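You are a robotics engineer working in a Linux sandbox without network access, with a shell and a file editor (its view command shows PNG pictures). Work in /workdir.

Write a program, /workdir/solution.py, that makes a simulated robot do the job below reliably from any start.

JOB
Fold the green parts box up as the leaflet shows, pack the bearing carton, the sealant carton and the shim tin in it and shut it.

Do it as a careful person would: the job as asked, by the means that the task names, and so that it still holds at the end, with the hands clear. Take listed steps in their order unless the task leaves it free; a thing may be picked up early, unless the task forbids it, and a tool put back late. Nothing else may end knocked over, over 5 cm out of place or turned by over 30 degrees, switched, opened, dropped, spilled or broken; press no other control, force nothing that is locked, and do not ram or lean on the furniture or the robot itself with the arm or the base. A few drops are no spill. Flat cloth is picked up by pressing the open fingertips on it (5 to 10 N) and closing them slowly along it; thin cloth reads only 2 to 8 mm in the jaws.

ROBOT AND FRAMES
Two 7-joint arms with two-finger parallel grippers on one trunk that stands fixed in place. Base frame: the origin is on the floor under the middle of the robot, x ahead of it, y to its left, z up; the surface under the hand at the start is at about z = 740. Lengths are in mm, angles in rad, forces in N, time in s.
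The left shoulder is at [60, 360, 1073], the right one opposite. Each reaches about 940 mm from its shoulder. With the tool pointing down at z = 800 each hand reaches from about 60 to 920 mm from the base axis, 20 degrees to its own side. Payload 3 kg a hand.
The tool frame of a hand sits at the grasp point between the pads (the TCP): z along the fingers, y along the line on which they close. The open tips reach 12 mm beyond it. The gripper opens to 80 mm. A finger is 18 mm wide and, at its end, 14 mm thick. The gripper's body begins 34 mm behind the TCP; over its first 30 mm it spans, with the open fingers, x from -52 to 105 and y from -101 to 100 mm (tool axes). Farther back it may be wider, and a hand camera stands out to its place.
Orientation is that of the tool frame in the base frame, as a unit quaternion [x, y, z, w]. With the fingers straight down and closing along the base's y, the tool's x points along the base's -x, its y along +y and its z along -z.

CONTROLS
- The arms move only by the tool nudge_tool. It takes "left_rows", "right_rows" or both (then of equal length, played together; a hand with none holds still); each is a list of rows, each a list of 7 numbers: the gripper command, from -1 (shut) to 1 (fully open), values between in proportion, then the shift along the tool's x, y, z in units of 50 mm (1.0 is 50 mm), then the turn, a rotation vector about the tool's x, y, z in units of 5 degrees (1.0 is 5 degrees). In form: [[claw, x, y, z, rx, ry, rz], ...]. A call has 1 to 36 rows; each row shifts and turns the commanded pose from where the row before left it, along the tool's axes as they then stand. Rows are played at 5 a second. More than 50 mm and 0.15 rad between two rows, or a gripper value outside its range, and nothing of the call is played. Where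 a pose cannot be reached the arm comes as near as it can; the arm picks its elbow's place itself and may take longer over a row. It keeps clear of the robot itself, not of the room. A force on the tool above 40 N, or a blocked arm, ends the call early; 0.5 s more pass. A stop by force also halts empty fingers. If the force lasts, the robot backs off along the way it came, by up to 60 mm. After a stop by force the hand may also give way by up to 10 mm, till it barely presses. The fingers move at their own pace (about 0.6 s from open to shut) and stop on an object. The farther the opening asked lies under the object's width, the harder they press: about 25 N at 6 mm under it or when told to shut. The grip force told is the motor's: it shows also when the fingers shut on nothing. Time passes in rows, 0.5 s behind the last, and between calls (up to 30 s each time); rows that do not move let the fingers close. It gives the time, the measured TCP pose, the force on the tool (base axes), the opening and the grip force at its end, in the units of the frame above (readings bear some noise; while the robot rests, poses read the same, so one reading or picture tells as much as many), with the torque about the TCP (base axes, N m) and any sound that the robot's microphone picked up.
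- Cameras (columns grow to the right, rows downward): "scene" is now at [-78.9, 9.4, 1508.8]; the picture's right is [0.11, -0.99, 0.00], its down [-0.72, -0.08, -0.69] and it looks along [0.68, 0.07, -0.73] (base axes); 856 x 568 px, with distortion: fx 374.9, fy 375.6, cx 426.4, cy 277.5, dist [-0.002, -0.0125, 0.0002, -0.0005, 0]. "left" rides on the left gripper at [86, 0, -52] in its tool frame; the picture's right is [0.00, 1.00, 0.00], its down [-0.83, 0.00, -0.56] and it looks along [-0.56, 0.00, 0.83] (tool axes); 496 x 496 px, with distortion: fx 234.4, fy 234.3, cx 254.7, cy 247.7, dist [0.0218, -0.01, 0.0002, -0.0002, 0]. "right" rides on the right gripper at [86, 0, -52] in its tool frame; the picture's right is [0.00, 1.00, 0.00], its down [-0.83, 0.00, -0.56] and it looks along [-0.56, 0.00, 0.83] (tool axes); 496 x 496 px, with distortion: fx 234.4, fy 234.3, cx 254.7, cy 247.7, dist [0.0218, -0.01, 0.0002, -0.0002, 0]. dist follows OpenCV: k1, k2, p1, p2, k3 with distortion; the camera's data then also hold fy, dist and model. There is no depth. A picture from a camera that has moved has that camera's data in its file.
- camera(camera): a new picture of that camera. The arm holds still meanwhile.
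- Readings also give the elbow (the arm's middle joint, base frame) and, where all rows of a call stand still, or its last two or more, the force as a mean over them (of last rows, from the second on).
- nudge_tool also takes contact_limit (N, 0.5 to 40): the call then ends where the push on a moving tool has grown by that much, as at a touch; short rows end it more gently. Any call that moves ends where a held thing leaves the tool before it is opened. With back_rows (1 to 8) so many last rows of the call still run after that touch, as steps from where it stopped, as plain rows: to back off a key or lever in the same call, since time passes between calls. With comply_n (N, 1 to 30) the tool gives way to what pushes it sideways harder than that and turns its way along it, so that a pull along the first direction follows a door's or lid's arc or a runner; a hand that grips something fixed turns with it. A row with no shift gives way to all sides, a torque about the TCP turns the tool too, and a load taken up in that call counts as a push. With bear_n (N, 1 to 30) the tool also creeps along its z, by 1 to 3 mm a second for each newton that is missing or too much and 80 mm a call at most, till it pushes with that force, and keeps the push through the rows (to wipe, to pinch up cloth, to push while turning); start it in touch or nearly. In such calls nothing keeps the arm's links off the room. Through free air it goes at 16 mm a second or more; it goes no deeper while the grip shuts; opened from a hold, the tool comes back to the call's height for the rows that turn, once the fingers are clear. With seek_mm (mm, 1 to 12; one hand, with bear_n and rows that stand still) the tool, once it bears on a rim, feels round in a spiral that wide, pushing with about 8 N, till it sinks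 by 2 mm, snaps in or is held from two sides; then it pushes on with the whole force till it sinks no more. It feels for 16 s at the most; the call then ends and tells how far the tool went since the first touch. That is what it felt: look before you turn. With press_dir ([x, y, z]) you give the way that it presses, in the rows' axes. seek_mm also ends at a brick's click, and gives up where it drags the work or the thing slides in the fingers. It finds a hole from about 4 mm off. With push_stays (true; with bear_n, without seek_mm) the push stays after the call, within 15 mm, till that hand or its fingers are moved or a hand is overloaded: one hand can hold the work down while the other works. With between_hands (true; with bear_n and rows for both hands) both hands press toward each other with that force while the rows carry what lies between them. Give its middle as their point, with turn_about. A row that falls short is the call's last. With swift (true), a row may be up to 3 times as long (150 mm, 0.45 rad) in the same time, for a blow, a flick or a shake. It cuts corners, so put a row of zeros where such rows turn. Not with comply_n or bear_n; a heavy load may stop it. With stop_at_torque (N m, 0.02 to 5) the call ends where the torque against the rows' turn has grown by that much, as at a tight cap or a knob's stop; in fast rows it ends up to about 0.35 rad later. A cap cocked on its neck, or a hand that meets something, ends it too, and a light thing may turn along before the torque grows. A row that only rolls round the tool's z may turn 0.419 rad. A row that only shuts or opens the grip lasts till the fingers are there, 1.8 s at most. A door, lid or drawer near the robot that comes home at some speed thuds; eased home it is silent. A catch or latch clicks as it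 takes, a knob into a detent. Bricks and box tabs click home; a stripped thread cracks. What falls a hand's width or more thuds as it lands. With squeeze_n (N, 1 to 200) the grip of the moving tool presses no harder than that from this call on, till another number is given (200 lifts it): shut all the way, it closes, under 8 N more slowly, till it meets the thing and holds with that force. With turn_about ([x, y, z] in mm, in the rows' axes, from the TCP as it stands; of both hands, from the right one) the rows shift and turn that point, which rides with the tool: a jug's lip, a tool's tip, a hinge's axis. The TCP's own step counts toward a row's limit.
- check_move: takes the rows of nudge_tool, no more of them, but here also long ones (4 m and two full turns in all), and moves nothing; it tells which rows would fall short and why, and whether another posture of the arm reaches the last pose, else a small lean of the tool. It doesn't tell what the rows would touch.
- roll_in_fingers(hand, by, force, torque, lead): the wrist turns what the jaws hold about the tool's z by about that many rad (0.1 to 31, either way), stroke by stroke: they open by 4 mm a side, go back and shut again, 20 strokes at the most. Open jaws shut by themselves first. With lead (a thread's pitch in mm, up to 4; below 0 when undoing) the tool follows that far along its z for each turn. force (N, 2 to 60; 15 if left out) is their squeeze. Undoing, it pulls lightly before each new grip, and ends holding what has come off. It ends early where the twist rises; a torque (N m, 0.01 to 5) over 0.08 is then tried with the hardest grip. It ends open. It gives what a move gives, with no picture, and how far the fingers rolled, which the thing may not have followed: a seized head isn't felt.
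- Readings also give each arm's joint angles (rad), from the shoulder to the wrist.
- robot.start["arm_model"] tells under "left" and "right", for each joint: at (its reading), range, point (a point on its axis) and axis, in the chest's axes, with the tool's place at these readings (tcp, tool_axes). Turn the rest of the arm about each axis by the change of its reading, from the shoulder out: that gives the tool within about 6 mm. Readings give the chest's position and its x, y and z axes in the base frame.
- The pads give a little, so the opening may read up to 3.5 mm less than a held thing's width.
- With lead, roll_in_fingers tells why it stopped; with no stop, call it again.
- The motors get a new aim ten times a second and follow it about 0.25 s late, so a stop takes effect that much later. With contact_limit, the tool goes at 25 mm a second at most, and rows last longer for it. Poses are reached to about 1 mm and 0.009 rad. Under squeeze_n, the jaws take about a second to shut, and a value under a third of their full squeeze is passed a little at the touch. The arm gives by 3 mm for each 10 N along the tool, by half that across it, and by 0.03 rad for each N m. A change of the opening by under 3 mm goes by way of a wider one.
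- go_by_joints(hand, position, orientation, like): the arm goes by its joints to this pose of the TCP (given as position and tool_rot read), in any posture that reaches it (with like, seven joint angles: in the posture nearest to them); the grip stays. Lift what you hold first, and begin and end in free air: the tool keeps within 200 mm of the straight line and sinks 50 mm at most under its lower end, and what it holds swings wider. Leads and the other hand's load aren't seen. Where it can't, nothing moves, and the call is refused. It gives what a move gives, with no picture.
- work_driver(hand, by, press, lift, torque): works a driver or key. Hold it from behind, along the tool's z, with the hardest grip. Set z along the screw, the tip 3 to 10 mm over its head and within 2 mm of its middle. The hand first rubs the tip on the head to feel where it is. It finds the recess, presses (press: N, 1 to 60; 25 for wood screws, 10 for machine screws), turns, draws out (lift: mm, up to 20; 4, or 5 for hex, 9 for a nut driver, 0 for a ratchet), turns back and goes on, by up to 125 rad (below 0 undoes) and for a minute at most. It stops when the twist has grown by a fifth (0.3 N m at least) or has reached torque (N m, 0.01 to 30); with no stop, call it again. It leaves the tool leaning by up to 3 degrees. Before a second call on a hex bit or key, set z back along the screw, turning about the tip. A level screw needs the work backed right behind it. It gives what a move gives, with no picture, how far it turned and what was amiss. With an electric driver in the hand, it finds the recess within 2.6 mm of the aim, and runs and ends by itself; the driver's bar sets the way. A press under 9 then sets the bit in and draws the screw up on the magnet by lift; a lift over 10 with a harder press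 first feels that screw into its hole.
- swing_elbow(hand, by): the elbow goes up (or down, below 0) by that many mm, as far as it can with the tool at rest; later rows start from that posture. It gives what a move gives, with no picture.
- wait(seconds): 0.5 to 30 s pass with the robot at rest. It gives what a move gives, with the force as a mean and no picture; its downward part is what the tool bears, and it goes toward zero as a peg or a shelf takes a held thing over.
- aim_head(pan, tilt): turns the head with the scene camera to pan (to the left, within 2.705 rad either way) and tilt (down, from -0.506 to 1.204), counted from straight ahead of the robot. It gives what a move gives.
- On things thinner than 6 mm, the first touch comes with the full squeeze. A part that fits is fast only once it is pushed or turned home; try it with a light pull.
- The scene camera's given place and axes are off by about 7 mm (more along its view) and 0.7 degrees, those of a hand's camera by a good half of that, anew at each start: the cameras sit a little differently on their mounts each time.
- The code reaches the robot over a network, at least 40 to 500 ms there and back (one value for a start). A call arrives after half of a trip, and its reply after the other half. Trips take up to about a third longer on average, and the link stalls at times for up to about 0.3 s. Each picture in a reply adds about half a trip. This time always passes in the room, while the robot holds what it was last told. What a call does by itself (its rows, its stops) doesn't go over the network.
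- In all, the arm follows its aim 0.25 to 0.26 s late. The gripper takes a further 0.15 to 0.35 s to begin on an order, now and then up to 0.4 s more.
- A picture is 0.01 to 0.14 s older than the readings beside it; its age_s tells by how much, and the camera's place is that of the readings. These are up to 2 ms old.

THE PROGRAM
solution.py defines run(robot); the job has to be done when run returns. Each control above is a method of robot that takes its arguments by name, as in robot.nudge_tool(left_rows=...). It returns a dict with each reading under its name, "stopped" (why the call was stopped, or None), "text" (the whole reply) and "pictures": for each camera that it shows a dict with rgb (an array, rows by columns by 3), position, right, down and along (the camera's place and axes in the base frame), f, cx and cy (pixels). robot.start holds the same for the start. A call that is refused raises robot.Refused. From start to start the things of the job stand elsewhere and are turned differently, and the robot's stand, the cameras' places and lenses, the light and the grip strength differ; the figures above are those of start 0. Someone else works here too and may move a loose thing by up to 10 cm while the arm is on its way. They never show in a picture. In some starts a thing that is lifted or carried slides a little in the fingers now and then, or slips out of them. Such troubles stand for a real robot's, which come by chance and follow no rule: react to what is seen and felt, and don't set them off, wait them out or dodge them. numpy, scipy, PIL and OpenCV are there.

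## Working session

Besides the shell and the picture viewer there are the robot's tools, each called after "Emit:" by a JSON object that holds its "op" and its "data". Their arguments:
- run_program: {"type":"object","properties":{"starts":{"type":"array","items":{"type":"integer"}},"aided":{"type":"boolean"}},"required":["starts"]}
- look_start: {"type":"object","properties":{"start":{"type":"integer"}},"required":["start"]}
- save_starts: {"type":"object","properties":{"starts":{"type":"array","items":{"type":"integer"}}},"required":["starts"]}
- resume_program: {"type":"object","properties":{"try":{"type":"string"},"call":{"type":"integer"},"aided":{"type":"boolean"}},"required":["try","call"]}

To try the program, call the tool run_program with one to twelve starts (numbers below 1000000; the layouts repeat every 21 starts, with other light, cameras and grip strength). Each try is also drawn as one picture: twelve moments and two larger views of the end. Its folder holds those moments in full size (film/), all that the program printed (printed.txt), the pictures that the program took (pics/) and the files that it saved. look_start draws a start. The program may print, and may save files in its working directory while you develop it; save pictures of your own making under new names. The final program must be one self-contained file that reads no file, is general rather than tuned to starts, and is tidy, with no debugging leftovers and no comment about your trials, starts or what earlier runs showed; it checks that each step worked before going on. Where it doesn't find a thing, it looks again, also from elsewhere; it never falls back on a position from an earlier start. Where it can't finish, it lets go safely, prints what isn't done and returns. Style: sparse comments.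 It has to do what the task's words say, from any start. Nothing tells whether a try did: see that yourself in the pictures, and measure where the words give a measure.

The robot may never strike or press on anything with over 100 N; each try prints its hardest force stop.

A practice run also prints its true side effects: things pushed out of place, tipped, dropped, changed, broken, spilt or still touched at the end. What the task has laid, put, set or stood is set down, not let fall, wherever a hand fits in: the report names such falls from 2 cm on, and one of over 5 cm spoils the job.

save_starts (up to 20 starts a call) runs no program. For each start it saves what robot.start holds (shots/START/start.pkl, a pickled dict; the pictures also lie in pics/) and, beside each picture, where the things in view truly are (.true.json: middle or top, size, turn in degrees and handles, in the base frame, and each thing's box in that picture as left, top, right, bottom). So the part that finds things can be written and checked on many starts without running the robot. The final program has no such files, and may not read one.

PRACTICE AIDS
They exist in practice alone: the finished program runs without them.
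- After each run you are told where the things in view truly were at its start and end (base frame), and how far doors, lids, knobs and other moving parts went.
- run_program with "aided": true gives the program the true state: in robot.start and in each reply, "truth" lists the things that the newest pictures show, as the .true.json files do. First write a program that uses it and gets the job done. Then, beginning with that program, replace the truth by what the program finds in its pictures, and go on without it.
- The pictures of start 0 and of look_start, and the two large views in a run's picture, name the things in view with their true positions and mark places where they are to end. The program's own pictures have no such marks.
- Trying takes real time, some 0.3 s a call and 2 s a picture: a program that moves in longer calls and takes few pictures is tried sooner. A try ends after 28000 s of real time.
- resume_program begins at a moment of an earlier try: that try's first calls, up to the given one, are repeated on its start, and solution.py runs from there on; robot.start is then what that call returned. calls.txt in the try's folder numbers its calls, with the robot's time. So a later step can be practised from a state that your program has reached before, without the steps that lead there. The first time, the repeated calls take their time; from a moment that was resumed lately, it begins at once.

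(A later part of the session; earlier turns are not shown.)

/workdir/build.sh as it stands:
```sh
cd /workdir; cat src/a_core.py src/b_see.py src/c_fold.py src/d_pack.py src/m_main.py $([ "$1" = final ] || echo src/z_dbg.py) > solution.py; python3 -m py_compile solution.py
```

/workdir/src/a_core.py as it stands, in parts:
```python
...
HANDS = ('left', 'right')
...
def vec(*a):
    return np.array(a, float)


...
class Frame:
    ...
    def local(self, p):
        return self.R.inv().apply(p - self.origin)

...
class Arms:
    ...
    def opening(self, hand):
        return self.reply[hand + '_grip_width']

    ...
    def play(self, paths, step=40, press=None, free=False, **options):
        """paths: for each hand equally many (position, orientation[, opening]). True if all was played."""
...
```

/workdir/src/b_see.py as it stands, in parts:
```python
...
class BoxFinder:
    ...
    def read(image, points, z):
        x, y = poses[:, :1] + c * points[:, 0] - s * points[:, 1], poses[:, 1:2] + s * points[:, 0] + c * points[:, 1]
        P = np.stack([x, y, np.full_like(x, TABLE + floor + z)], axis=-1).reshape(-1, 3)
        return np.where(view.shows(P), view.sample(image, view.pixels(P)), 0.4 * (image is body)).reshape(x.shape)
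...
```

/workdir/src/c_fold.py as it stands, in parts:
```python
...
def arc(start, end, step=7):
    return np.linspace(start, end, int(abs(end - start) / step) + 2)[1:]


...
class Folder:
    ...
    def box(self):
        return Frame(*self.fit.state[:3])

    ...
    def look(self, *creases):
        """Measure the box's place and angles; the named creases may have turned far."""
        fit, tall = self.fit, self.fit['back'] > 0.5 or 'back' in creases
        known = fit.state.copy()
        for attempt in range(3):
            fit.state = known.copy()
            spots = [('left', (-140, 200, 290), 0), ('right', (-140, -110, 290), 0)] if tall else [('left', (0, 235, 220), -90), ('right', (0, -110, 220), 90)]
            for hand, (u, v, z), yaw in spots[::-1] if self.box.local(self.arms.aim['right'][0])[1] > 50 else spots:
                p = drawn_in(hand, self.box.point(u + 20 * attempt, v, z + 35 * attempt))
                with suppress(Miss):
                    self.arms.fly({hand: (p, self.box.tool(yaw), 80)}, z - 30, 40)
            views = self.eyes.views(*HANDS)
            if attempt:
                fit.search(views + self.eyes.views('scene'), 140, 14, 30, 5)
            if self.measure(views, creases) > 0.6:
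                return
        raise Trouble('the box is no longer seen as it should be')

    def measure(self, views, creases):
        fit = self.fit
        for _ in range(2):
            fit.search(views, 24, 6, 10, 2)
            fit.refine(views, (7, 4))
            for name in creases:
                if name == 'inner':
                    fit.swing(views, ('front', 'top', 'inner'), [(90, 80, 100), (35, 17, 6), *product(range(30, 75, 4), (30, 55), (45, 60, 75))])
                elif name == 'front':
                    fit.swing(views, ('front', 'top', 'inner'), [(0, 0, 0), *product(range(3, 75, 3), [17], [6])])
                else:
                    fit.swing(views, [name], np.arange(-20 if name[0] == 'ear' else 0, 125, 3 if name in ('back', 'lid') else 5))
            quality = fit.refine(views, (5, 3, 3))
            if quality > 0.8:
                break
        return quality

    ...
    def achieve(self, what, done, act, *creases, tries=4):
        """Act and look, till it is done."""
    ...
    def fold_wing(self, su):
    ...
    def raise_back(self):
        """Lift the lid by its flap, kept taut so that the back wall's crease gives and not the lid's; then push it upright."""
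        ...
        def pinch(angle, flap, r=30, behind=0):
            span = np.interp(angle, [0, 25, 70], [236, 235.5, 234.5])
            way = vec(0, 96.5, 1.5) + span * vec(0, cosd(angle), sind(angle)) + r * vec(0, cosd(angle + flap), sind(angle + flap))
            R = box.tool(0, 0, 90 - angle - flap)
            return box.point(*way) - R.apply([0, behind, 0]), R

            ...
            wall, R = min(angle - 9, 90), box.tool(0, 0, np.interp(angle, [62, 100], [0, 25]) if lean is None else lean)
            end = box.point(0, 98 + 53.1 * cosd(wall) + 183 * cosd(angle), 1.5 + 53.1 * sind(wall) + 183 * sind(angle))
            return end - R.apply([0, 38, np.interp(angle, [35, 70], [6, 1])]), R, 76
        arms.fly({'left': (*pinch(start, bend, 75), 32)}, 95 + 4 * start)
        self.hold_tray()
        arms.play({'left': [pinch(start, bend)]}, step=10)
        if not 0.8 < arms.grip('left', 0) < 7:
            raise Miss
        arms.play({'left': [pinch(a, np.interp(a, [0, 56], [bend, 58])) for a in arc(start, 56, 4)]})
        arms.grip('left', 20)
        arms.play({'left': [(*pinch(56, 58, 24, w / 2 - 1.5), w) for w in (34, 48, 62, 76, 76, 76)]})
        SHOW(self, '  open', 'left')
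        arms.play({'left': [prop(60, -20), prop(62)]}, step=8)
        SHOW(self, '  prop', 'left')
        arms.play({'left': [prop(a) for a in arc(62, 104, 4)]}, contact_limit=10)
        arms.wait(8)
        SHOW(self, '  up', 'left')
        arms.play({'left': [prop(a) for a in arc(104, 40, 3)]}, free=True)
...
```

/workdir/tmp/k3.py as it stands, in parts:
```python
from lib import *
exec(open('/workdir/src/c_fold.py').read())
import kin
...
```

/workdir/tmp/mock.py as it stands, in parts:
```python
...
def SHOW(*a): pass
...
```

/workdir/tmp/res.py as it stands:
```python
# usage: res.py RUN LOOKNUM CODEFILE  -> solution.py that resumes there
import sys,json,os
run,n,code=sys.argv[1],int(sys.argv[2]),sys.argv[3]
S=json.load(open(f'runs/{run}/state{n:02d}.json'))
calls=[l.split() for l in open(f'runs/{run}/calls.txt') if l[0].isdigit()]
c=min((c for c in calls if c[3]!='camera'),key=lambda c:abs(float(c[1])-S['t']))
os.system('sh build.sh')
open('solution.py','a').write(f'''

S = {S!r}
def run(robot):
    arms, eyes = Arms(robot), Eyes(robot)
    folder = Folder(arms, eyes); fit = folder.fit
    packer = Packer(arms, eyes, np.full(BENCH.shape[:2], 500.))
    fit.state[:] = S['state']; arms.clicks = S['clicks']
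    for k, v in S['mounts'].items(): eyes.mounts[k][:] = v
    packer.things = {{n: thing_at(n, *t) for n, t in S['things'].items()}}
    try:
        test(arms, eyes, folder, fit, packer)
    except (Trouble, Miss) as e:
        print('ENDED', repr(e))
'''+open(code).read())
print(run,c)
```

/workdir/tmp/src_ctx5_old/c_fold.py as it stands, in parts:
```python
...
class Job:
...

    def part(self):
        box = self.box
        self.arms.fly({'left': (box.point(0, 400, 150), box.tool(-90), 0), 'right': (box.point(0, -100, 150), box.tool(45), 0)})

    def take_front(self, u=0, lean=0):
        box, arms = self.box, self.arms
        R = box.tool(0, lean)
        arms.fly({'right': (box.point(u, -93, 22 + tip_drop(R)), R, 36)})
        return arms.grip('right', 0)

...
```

View /workdir/runs/046_start18/film.png

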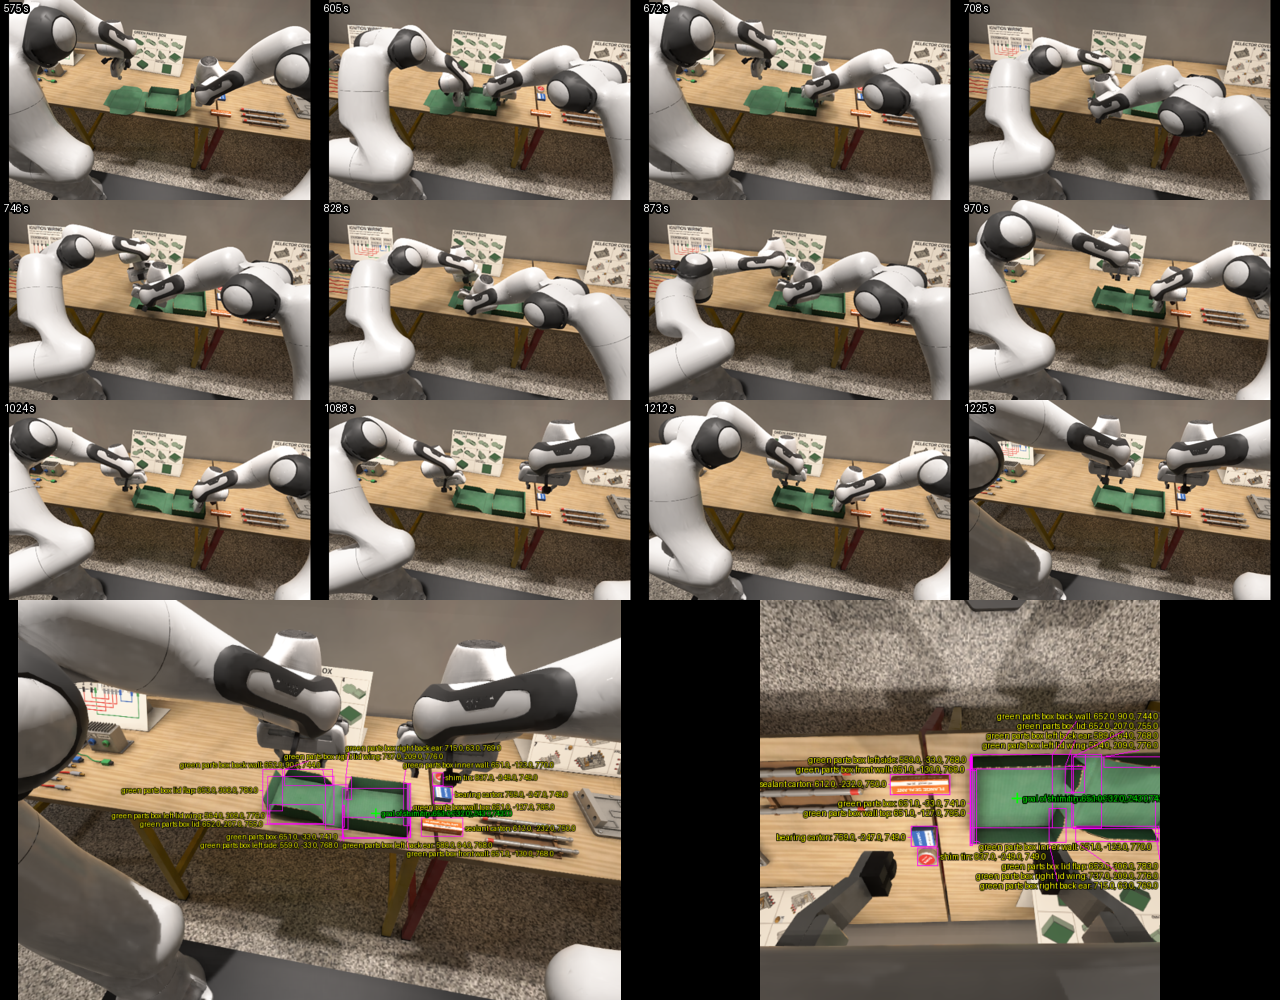

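```bash
cd /workdir && python3 - <<'EOF'
def rep(a,b):
    global s
    assert s.count(a)==1,a
    s=s.replace(a,b)
p='src/c_fold.py'; s=open(p).read()
rep("""            for hand, (u, v, z), yaw in spots[::-1] if self.box.local(self.arms.aim['right'][0])[1] > 50 else spots:
""","""            self.part()
            for hand, (u, v, z), yaw in spots[::-1] if self.box.local(self.arms.aim['right'][0])[1] > 50 else spots:
""")
rep("""    def measure(self, views, creases):
""","""    def part(self):
        \"\"\"Take the lifted hands apart, so that they can rise and turn freely.\"\"\"
        aim = self.arms.aim
        short = 270 - (aim['left'][0] - aim['right'][0])[1]
        if short > 10:
            self.arms.play({h: [(aim[h][0] + vec(0, short * share, 0), aim[h][1])] for h, share in zip(HANDS, (0.3, -0.7))}, free=True)

    def measure(self, views, creases):
""")
rep("""        arms.play({'left': [pinch(a, np.interp(a, [0, 56], [bend, 58])) for a in arc(start, 56, 4)]})
""","""        for a0, a1 in ((start, 20), (20, 40), (40, 56)):
            arms.play({'left': [pinch(a, np.interp(a, [0, 56], [bend, 58])) for a in arc(a0, a1, 4)]})
            SHOW(self, '  lift %.1f' % arms.opening('left'), 'left scene')
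""")
open(p,'w').write(s)
EOF
cat > tmp/e3.py <<'EOF'
def test(arms, eyes, folder, fit, packer):
    folder.look('flap')
    folder.raise_back()
    folder.look('back', 'lid')
EOF
python3 tmp/res.py 046_start18 8 tmp/e3.py
```

```text
046_start18 ['351', '936.1', 's', 'nudge_tool']
```

Emit:
{"op": "resume_program", "data": {"try": "046_start18", "call": 351, "aided": true}}

```text
start 18: the program ran to its end; ended at 951 s after 6 calls; force stops 2, the hardest at 54 N; side effects: none; picture: runs/047_start18/film.png
truly, at the start (base frame, mm): green parts box middle [662.0, 396.0, 741.0], turned -1.0 degrees; bearing carton middle [882.0, -38.0, 749.0], turned 172.0 degrees; green parts box inside top [662.0, 397.0, 743.0], turned -1.0 degrees; sealant carton middle [604.0, -45.0, 750.0], turned -19.0 degrees; shim tin middle [777.0, 24.0, 749.0], turned -44.0 degrees; green parts box left front ear middle [543.0, 275.0, 741.0], turned to -0.0 degrees (shut 90.0, open 0.0); green parts box left side middle [544.0, 397.0, 741.0], turned to 0.0 degrees (shut 90.0, open 0.0); green parts box front wall middle [661.0, 272.0, 741.0], turned to -0.0 degrees (shut 90.0, open 0.0); green parts box wall top middle [660.0, 243.0, 741.0], turned to -0.0 degrees (shut 90.0, open 0.0); green parts box left back ear middle [546.0, 520.0, 741.0], turned to 0.0 degrees (shut 90.0, open 0.0); green parts box inner wall middle [660.0, 213.0, 741.0], turned to -0.0 degrees (shut 90.0, open 0.0); green parts box back wall middle [664.0, 519.0, 741.0], turned to -0.0 degrees (shut 90.0, open 0.0); green parts box right front ear middle [779.0, 271.0, 741.0], turned to -0.0 degrees (shut 90.0, open 0.0); green parts box right side middle [781.0, 394.0, 741.0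], turned to 0.0 degrees (shut 90.0, open 0.0)
truly, at the end (base frame, mm): green parts box middle [673.0, -68.0, 741.0], turned -12.0 degrees; bearing carton middle [759.0, -247.0, 749.0], turned -179.0 degrees; green parts box inside top [673.0, -66.0, 743.0], turned -12.0 degrees; sealant carton middle [612.0, -232.0, 750.0], turned -90.0 degrees; shim tin middle [837.0, -249.0, 749.0], turned -44.0 degrees; green parts box lid flap middle [747.0, 279.0, 742.0], turned to 0.3 degrees (shut 90.0, open 0.0); green parts box wall top middle [653.0, -159.0, 795.0], turned to 79.9 degrees (shut 90.0, open 0.0); green parts box inner wall middle [654.0, -156.0, 770.0], turned to 99.2 degrees (shut 90.0, open 0.0); green parts box lid middle [723.0, 168.0, 741.0], turned to -0.0 degrees (shut 90.0, open 0.0); green parts box front wall middle [653.0, -163.0, 768.0], turned to 89.6 degrees (shut 90.0, open 0.0); green parts box left front ear middle [592.0, -146.0, 769.0], turned to 89.6 degrees (shut 90.0, open 0.0); green parts box left lid wing middle [638.0, 190.0, 762.0], turned to 87.3 degrees (shut 90.0, open 0.0); green parts box right lid wing middle [813.0, 152.0, 762.0], turned to 77.7 degrees (shut 90.0, open 0.0); green parts box right front ear middle [715.0, -172.0, 769.0], turned to 89.6 degrees (shut 90.0, open 0.0); green parts box left side middle [583.0, -49.0, 768.0], turned to 88.8 degrees (shut 90.0, open 0.0); green parts box right side middle [763.0, -87.0, 768.0], turned to 88.8 degrees (shut 90.0, open 0.0)
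truly, parts that move: green parts box left front ear turns from 90 (shut) to 0 (open) degrees: -0 at the start, -0 to 101.7 on the way, 89.6 at the end; green parts box left side turns from 90 (shut) to 0 (open) degrees: 0 at the start, 0 to 88.9 on the way, 88.8 at the end; green parts box front wall turns from 90 (shut) to 0 (open) degrees: -0 at the start, -0 to 91.6 on the way, 89.6 at the end; green parts box wall top turns from 90 (shut) to 0 (open) degrees: -0 at the start, -0 to 84.9 on the way, 79.9 at the end; green parts box left back ear turns from 90 (shut) to 0 (open) degrees: 0 at the start, 0 to 83 on the way, 82.4 at the end; green parts box inner wall turns from 90 (shut) to 0 (open) degrees: -0 at the start, -0 to 121.9 on the way, 99.2 at the end; green parts box back wall turns from 90 (shut) to 0 (open) degrees: -0 at the start, -1.2 to 0.1 on the way, 0 at the end; green parts box right front ear turns from 90 (shut) to 0 (open) degrees: -0 at the start, -0 to 101.4 on the way, 89.6 at the end
t942 L1 q0.71 [675.1 -67.2 -12. ] err [2.1 0.8 0. ] LF=-0/0 LBE=77/82
  ! t950 left hand out of reach, approached as far as the arm can: row 18 (row 18: joint 2 at its end (1 is at the shoulder); short by 34.0 mm and 0.0 rad)
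  ! t950 stopped in row 18 (left hand): the force on the tool passed its limit at 40 N (the readings are from after the stop); the commanded pose is now the me
  MISS [('run', 1502), ('test', 1507), ('raise_back', 930), ('fly', 211)]
ENDED Miss()
```

```bash
cd /workdir && cat > tmp/e3.py <<'EOF'
def test(arms, eyes, folder, fit, packer):
    fit.state[:3] = 673, -68, -12; fit['flap'] = 0
    folder.look('flap', ('wing', 1))
    folder.achieve('wing', lambda: fit['wing', 1] > 85, lambda: folder.fold_wing(1), ('wing', 1))
    folder.achieve('flap', lambda: fit['flap'] > 52, folder.fold_tuck, 'flap')
    folder.raise_back()
    folder.look('back', 'lid')
EOF
python3 tmp/res.py 046_start18 8 tmp/e3.py
```

```text
046_start18 ['351', '936.1', 's', 'nudge_tool']
```

Emit:
{"op": "resume_program", "data": {"try": "046_start18", "call": 351, "aided": true}}

```text
start 18: the program ran to its end; ended at 1146 s after 87 calls; force stops 0; side effects: none; picture: runs/048_start18/film.png
truly, at the start (base frame, mm): green parts box middle [662.0, 396.0, 741.0], turned -1.0 degrees; bearing carton middle [882.0, -38.0, 749.0], turned 172.0 degrees; green parts box inside top [662.0, 397.0, 743.0], turned -1.0 degrees; sealant carton middle [604.0, -45.0, 750.0], turned -19.0 degrees; shim tin middle [777.0, 24.0, 749.0], turned -44.0 degrees; green parts box left front ear middle [543.0, 275.0, 741.0], turned to -0.0 degrees (shut 90.0, open 0.0); green parts box left side middle [544.0, 397.0, 741.0], turned to 0.0 degrees (shut 90.0, open 0.0); green parts box front wall middle [661.0, 272.0, 741.0], turned to -0.0 degrees (shut 90.0, open 0.0); green parts box wall top middle [660.0, 243.0, 741.0], turned to -0.0 degrees (shut 90.0, open 0.0); green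 parts box left back ear middle [546.0, 520.0, 741.0], turned to 0.0 degrees (shut 90.0, open 0.0); green parts box inner wall middle [660.0, 213.0, 741.0], turned to -0.0 degrees (shut 90.0, open 0.0); green parts box back wall middle [664.0, 519.0, 741.0], turned to -0.0 degrees (shut 90.0, open 0.0); green parts box right front ear middle [779.0, 271.0, 741.0], turned to -0.0 degrees (shut 90.0, open 0.0); green parts box right side middle [781.0, 394.0, 741.0], turned to 0.0 degrees (shut 90.0, open 0.0)
truly, at the end (base frame, mm): green parts box middle [642.0, -34.0, 741.0], turned -3.0 degrees; bearing carton middle [759.0, -247.0, 749.0], turned -179.0 degrees; green parts box inside top [642.0, -33.0, 743.0], turned -3.0 degrees; sealant carton middle [612.0, -232.0, 750.0], turned -90.0 degrees; shim tin middle [837.0, -249.0, 749.0], turned -44.0 degrees; green parts box left lid wing middle [567.0, 213.0, 775.0], turned to 87.2 degrees (shut 90.0, open 0.0); green parts box wall top middle [637.0, -128.0, 795.0], turned to 78.4 degrees (shut 90.0, open 0.0); green parts box left side middle [550.0, -30.0, 768.0], turned to 89.1 degrees (shut 90.0, open 0.0); green parts box left back ear middle [584.0, 66.0, 768.0], turned to 83.0 degrees (shut 90.0, open 0.0); green parts box inner wall middle [637.0, -124.0, 770.0], turned to 100.7 degrees (shut 90.0, open 0.0); green parts box front wall middle [637.0, -131.0, 768.0], turned to 89.6 degrees (shut 90.0, open 0.0); green parts box lid middle [654.0, 206.0, 754.0], turned to -3.4 degrees (shut 90.0, open 0.0); green parts box lid flap middle [659.0, 305.0, 781.0], turned to 64.6 degrees (shut 90.0, open 0.0); green parts box back wall middle [648.0, 89.0, 745.0], turned to 7.2 degrees (shut 90.0, open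 0.0); green parts box right lid wing middle [739.0, 204.0, 775.0], turned to 95.9 degrees (shut 90.0, open 0.0); green parts box right back ear middle [710.0, 59.0, 769.0], turned to 83.7 degrees (shut 90.0, open 0.0)
truly, parts that move: green parts box left front ear turns from 90 (shut) to 0 (open) degrees: -0 at the start, -0 to 89.6 on the way, 89.6 at the end; green parts box left side turns from 90 (shut) to 0 (open) degrees: 0 at the start, 0 to 89.9 on the way, 89.1 at the end; green parts box front wall turns from 90 (shut) to 0 (open) degrees: -0 at the start, -0 to 89.7 on the way, 89.6 at the end; green parts box wall top turns from 90 (shut) to 0 (open) degrees: -0 at the start, -0 to 79.9 on the way, 78.4 at the end; green parts box left back ear turns from 90 (shut) to 0 (open) degrees: 0 at the start, 0 to 86.1 on the way, 83 at the end; green parts box inner wall turns from 90 (shut) to 0 (open) degrees: -0 at the start, -0 to 100.7 on the way, 100.7 at the end; green parts box back wall turns from 90 (shut) to 0 (open) degrees: -0 at the start, -0.1 to 7.2 on the way, 7.2 at the end; green parts box right front ear turns from 90 (shut) to 0 (open) degrees: -0 at the start, -0 to 89.9 on the way, 89.9 at the end
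t944 L1 q0.82 [672.8 -66.6 -12.3] err [-0.2  1.4 -0.3] LF=-0 RLW=77/78
t969 L2 q0.88 [641.6 -32.5  -3.4] err [-0.4  1.5 -0.4] 
t1013 L3 q0.87 [641.  -33.5  -3.3] err [-0.   1.5 -0.3] RLW=97/96
t1070 L4 q0.87 [640.4 -34.4  -3.1] err [-0.6  0.6 -0.1] LF=64/65
  lift 3.1 [-1.3 -1.4 -1. ] [-4.4 -1.4 24.5] 641 -34 741 -3.0  LF=62.9 L=9.4 RLW=96.0 LLW=87.2
  lift 3.1 [-0.6 -1.4 -2.6] [-3.7 -0.3 24.1] 642 -34 741 -3.0  LF=58.6 L=11.8 RLW=96.0 LLW=87.2
  lift 3.1 [0.1 1.1 1.9] [-3.1  0.1 24.5] 642 -34 741 -3.0  LF=56.0 L=12.6 RLW=96.0 LLW=87.2
  open [ 0.  -0.1 -0.1] [-2.4 -0.4 24.2] 642 -34 741 -3.0  BW=7.1 RLW=95.9 L=-3.5 LLW=87.2
  prop [ 0.3 -0.9  0.4] [-3.2 -0.5 23.4] 642 -34 741 -3.0  BW=7.1 RLW=95.9 L=-3.5 LLW=87.2
  up [-0.1 -0.  -0. ] [-1.6  0.2 23.7] 642 -34 741 -3.0  BW=7.1 L=-3.5 RLW=95.9 LLW=87.2
  down [0.1 0.3 0. ] [-1.3  0.7 23.6] 642 -34 741 -3.0  L=-3.5 RLW=95.9 LLW=87.2 LF=64.7
t1145 L5 q0.86 [642.4 -33.7  -3.1] err [ 0.4  0.3 -0.1] BW=5/7 L=-0/-3
```

```bash
cd /workdir && ls runs/048_start18/pics/*.png | sed 's/.*\///' | tr '\n' ' '; cat tmp/mont.py
```

```text
412_left.png 413_right.png 423_left.png 424_right.png 439_left.png 440_right.png 462_left.png 463_right.png 475_left.png 476_scene.png 478_left.png 479_scene.png 481_left.png 482_scene.png 485_left.png 487_left.png 490_left.png 492_left.png 497_left.png 498_right.png import cv2,numpy as np,sys
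def mont(files,cols,scale=1,out='tmp/m.png',labels=None):
    ims=[cv2.imread(f) if isinstance(f,str) else f for f in files]
    ims=[cv2.resize(i,None,fx=scale,fy=scale,interpolation=cv2.INTER_AREA if scale<1 else cv2.INTER_CUBIC) for i in ims]
    h=max(i.shape[0] for i in ims);w=max(i.shape[1] for i in ims)
    rows=(len(ims)+cols-1)//cols
    M=np.zeros((rows*h,cols*w,3),np.uint8)
    for k,i in enumerate(ims):
        M[k//cols*h:k//cols*h+i.shape[0],k%cols*w:k%cols*w+i.shape[1]]=i
        cv2.putText(M,str(labels[k] if labels else k),(k%cols*w+3,k//cols*h+16),0,0.55,(0,0,255),2)
    cv2.imwrite(out,M)
```

```bash
cd /workdir && wc -l src/*.py
```

```text
  231 src/a_core.py
  288 src/b_see.py
  496 src/c_fold.py
  299 src/d_pack.py
   32 src/m_main.py
  144 src/z_dbg.py
 1490 total
```

```bash
cd /workdir && cat src/a_core.py
```

```text
import re
from contextlib import suppress
from functools import cache
from itertools import product

import cv2
import numpy as np
from scipy.ndimage import map_coordinates
from scipy.optimize import least_squares
from scipy.spatial import ConvexHull
from scipy.spatial.transform import Rotation as Rot

TABLE = 740.0
TIP = 12.5
HANDS = ('left', 'right')
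SHOULDER = {'left': np.array([60.0, 360.0]), 'right': np.array([60.0, -360.0])}
YAW_MID = {'left': -65.0, 'right': 65.0}
DOWN = Rot.from_quat([0, 1, 0, 0])
UP = np.array([0.0, 0.0, 1.0])


class Trouble(Exception):
    """The job can't go on."""


class Miss(Exception):
    """This go at a step has failed; it may be tried again."""


def vec(*a):
    return np.array(a, float)


def turn(axis, deg):
    return Rot.from_rotvec(np.radians(deg) * np.asarray(axis, float))


def wrap(deg, mid=0.0, span=360.0):
    return (deg - mid + span / 2) % span - span / 2 + mid


def cosd(deg):
    return np.cos(np.radians(deg))


def sind(deg):
    return np.sin(np.radians(deg))


def inward(hand, p):
    way = np.append(SHOULDER[hand] - p[:2], 0)
    return way / np.linalg.norm(way)


def drawn_in(hand, p, radius=760):
    return p + inward(hand, p) * max(np.linalg.norm(p[:2] - SHOULDER[hand]) - radius, 0)


def attitude(yaw, lean=(0, 0)):
    """Fingers down, turned by yaw, with the wrist leant toward the level vector lean (degrees)."""
    return turn((-lean[1], lean[0], 0), 1) * turn(UP, yaw) * DOWN


def yaw_and_lean(hand, R):
    back = -R.apply(UP)
    side = np.hypot(back[0], back[1])
    lean = back[:2] / max(side, 1e-9) * np.degrees(np.arctan2(side, back[2]))
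    x = (attitude(0, lean) * DOWN.inv()).inv().apply(-R.apply([1, 0, 0]))
    return wrap(np.degrees(np.arctan2(x[1], x[0])), YAW_MID[hand]), lean


def tip_drop(R, width=0):
    """How far the lowest corner of the fingers lies under the TCP."""
    return max(-R.apply([x, y, TIP])[2] for x in (-9, 9) for y in (-width / 2 - 14, width / 2 + 14))


class Frame:
    """Level frame on the table. For the box: u across, v toward the lid, origin under the floor's middle."""

    def __init__(self, x, y, yaw):
        self.origin = vec(x, y, TABLE)
        self.yaw = yaw
        self.R = turn(UP, yaw)

    def point(self, u, v, z=0):
        return self.origin + self.R.apply([u, v, z])

    def way(self, u, v, z=0):
        return self.R.apply([u, v, z])

    def local(self, p):
        return self.R.inv().apply(p - self.origin)

    def tool(self, yaw, lean_u=0, lean_v=0):
        return self.R * attitude(yaw, (lean_u, lean_v))


class Arms:
    """Moves the hands through poses given in the base frame."""

    def __init__(self, robot):
        self.robot = robot
        self.reply = robot.start
        self.width = {h: float(np.clip(self.opening(h), 0, 80)) for h in HANDS}
        self.aim = {h: self.pose(h) for h in HANDS}
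        self.readings = {h: 1 for h in HANDS}
        self.clicks = 0

    def note(self, reply):
        self.reply = reply
        self.clicks += (reply.get('heard') or '').count('click')

    def pose(self, hand):
        return vec(*self.reply[hand + '_position']), Rot.from_quat(self.reply[hand + '_tool_rot'])

    def force(self, hand):
        return vec(*self.reply.get(hand + '_mean force', self.reply[hand + '_force']))

    def opening(self, hand):
        return self.reply[hand + '_grip_width']

    def plan(self, paths, step):
        """Cut the paths into equally many short steps (position, orientation, opening)."""
        trail = {h: [(*self.aim[h], self.width[h])] for h in paths}
        for goals in zip(*paths.values()):
            legs = [(h, p - trail[h][-1][0], (trail[h][-1][1].inv() * R).as_rotvec(), w) for h, (p, R, *w) in zip(paths, goals)]
            n = int(np.ceil(max(max(1, np.linalg.norm(d) / step - 1e-6, np.linalg.norm(spin) / 0.14) for _, d, spin, _ in legs)))
            for h, d, spin, w in legs:
                p0, R0, w0 = trail[h][-1]
                trail[h] += [(p0 + d * i / n, R0 * Rot.from_rotvec(spin * i / n), w[0] if w else w0) for i in range(1, n + 1)]
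        return trail

    def play(self, paths, step=40, press=None, free=False, **options):
        """paths: for each hand equally many (position, orientation[, opening]). True if all was played."""
        trail = self.plan(paths, step)
        first = next(iter(paths))
        if press is not None:
            options['press_dir'] = self.aim[first][1].inv().apply(press).tolist()
        for i in range(0, len(trail[first]) - 1, 36):
            parts = {h: trail[h][i:i + 37] for h in paths}
            rows = {h + '_rows': [[float(x) for x in (w / 40 - 1, *R0.inv().apply(p - p0) / 50, *np.degrees((R0.inv() * R).as_rotvec()) / 5)]
                                  for (p0, R0, _), (p, R, w) in zip(part, part[1:])] for h, part in parts.items()}
            self.note(self.robot.nudge_tool(**rows, **options))
            text = self.reply['text']
            cut = bool(self.reply['stopped']) or 'out of reach' in text
            for h, part in parts.items():
                self.aim[h], self.width[h] = part[-1][:2], part[-1][2]
                if cut and 'as much as was asked' not in text:
                    self.aim[h], self.readings[h] = self.pose(h), 0
                elif cut or 'bear_n' in options:
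                    self.aim[h], self.readings[h] = (self.pose(h)[0], self.aim[h][1]), 0
                elif free and np.linalg.norm(self.force(h)) < 2.5:
                    self.resync(h)
            row = re.search(r'stopped in row (\d+).{0,20}the held thing left', text)
            if row and i + int(row[1]) < len(trail[first]) - 1:
                return self.play({h: trail[h][i + int(row[1]) + 1:] for h in paths}, 49, press, free, **options)
            if cut:
                return bool(row)
        return True

    def resync(self, hand):
        """In free air the readings scatter about the commanded pose, so their mean is taken for it."""
        self.readings[hand] = min(self.readings[hand] + 1, 4)
        (p, R), (p1, R1), k = self.aim[hand], self.pose(hand), 1 / self.readings[hand]
        self.aim[hand] = (p + k * (p1 - p), R * Rot.from_rotvec(k * (R.inv() * R1).as_rotvec()))

    def must(self, paths, **options):
        if not self.play(paths, **options):
            raise Miss

    def go(self, hand, p, R=None, width=None, **options):
        R = self.aim[hand][1] if R is None else R
        return self.play({hand: [(p, R, self.width[hand] if width is None else width)]}, **options)

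    def shift(self, hand, d, **options):
        return self.go(hand, self.aim[hand][0] + d, **options)

    def stay(self, hand, rows=3, width=None, **options):
        return self.play({hand: [(*self.aim[hand], self.width[hand] if width is None else width)] * rows}, **options)

    def grip(self, hand, width, squeeze=200):
        """Set the fingers and wait till they stand still."""
        for _ in range(6):
            before = self.opening(hand)
            self.stay(hand, 4, width, squeeze_n=squeeze)
            now = self.opening(hand)
            if abs(now - width) < 1.5 or abs(now - before) < 0.5:
                break
        return now

    def wait(self, seconds):
        self.note(self.robot.wait(seconds=seconds))

    def flight(self, hand, p, R, width, over):
        p0, R0 = self.aim[hand]
        a, b = (vec(q[0], q[1], max(q[2], TABLE + TIP + over)) for q in (p0, p))
        (yaw0, lean0), (yaw1, lean1) = yaw_and_lean(hand, R0), yaw_and_lean(hand, R)
        path = [(a, R0, self.width[hand])]
        for t in (1 / 3, 2 / 3, 1):
            path.append((a + t * (b - a), attitude(yaw0 + t * (yaw1 - yaw0), lean0 + t * (lean1 - lean0)), width))
        return path + [(p, R, width)]

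    def fly(self, goals, over=95, slack=4, step=48):
        """Up, across and down to the goals (position, orientation, opening) of one hand or both."""
        for _ in range(2):
            self.play({h: self.flight(h, *goal, over) for h, goal in goals.items()}, step, free=True)
            if self.reply['stopped'] and 'force' in self.reply['stopped']:
                break
            if all(np.linalg.norm(self.pose(h)[0] - goal[0]) < slack for h, goal in goals.items()):
                return
        raise Miss

    def retire(self, hand, p):
        """Take the open hand to a place high over the bench, by its joints if the wrist has wound up."""
        if abs(self.reply[hand + '_joint angles'][4]) < 1.5:
            with suppress(Miss):
                return self.fly({hand: (p, attitude(0), 80)}, 180, 40)
        self.shift(hand, max(TABLE + 200 - self.aim[hand][0][2], 5) * UP, width=80)
        with suppress(self.robot.Refused):
            self.note(self.robot.go_by_joints(hand=hand, position=p.tolist(), orientation=[0, 1, 0, 0], like=[0, 0.3, 0, 1.9, 0, 1, 0]))
        self.aim[hand], self.readings[hand] = self.pose(hand), 1

    def touch(self, hand, d, force=3):
        """Creep along d; True if something was met."""
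        return not self.shift(hand, d, step=1.5, contact_limit=force)

    def lean_on(self, hand, force):
        """Press down harder, to about this force. The arm gives outward under load, so it is drawn in as well."""
        f = self.force(hand)
        more = max(force - f[2], 0)
        self.shift(hand, np.append(f[:2] / 5, -more / 2.1) + 0.1 * more * inward(hand, self.aim[hand][0]), step=1)
```

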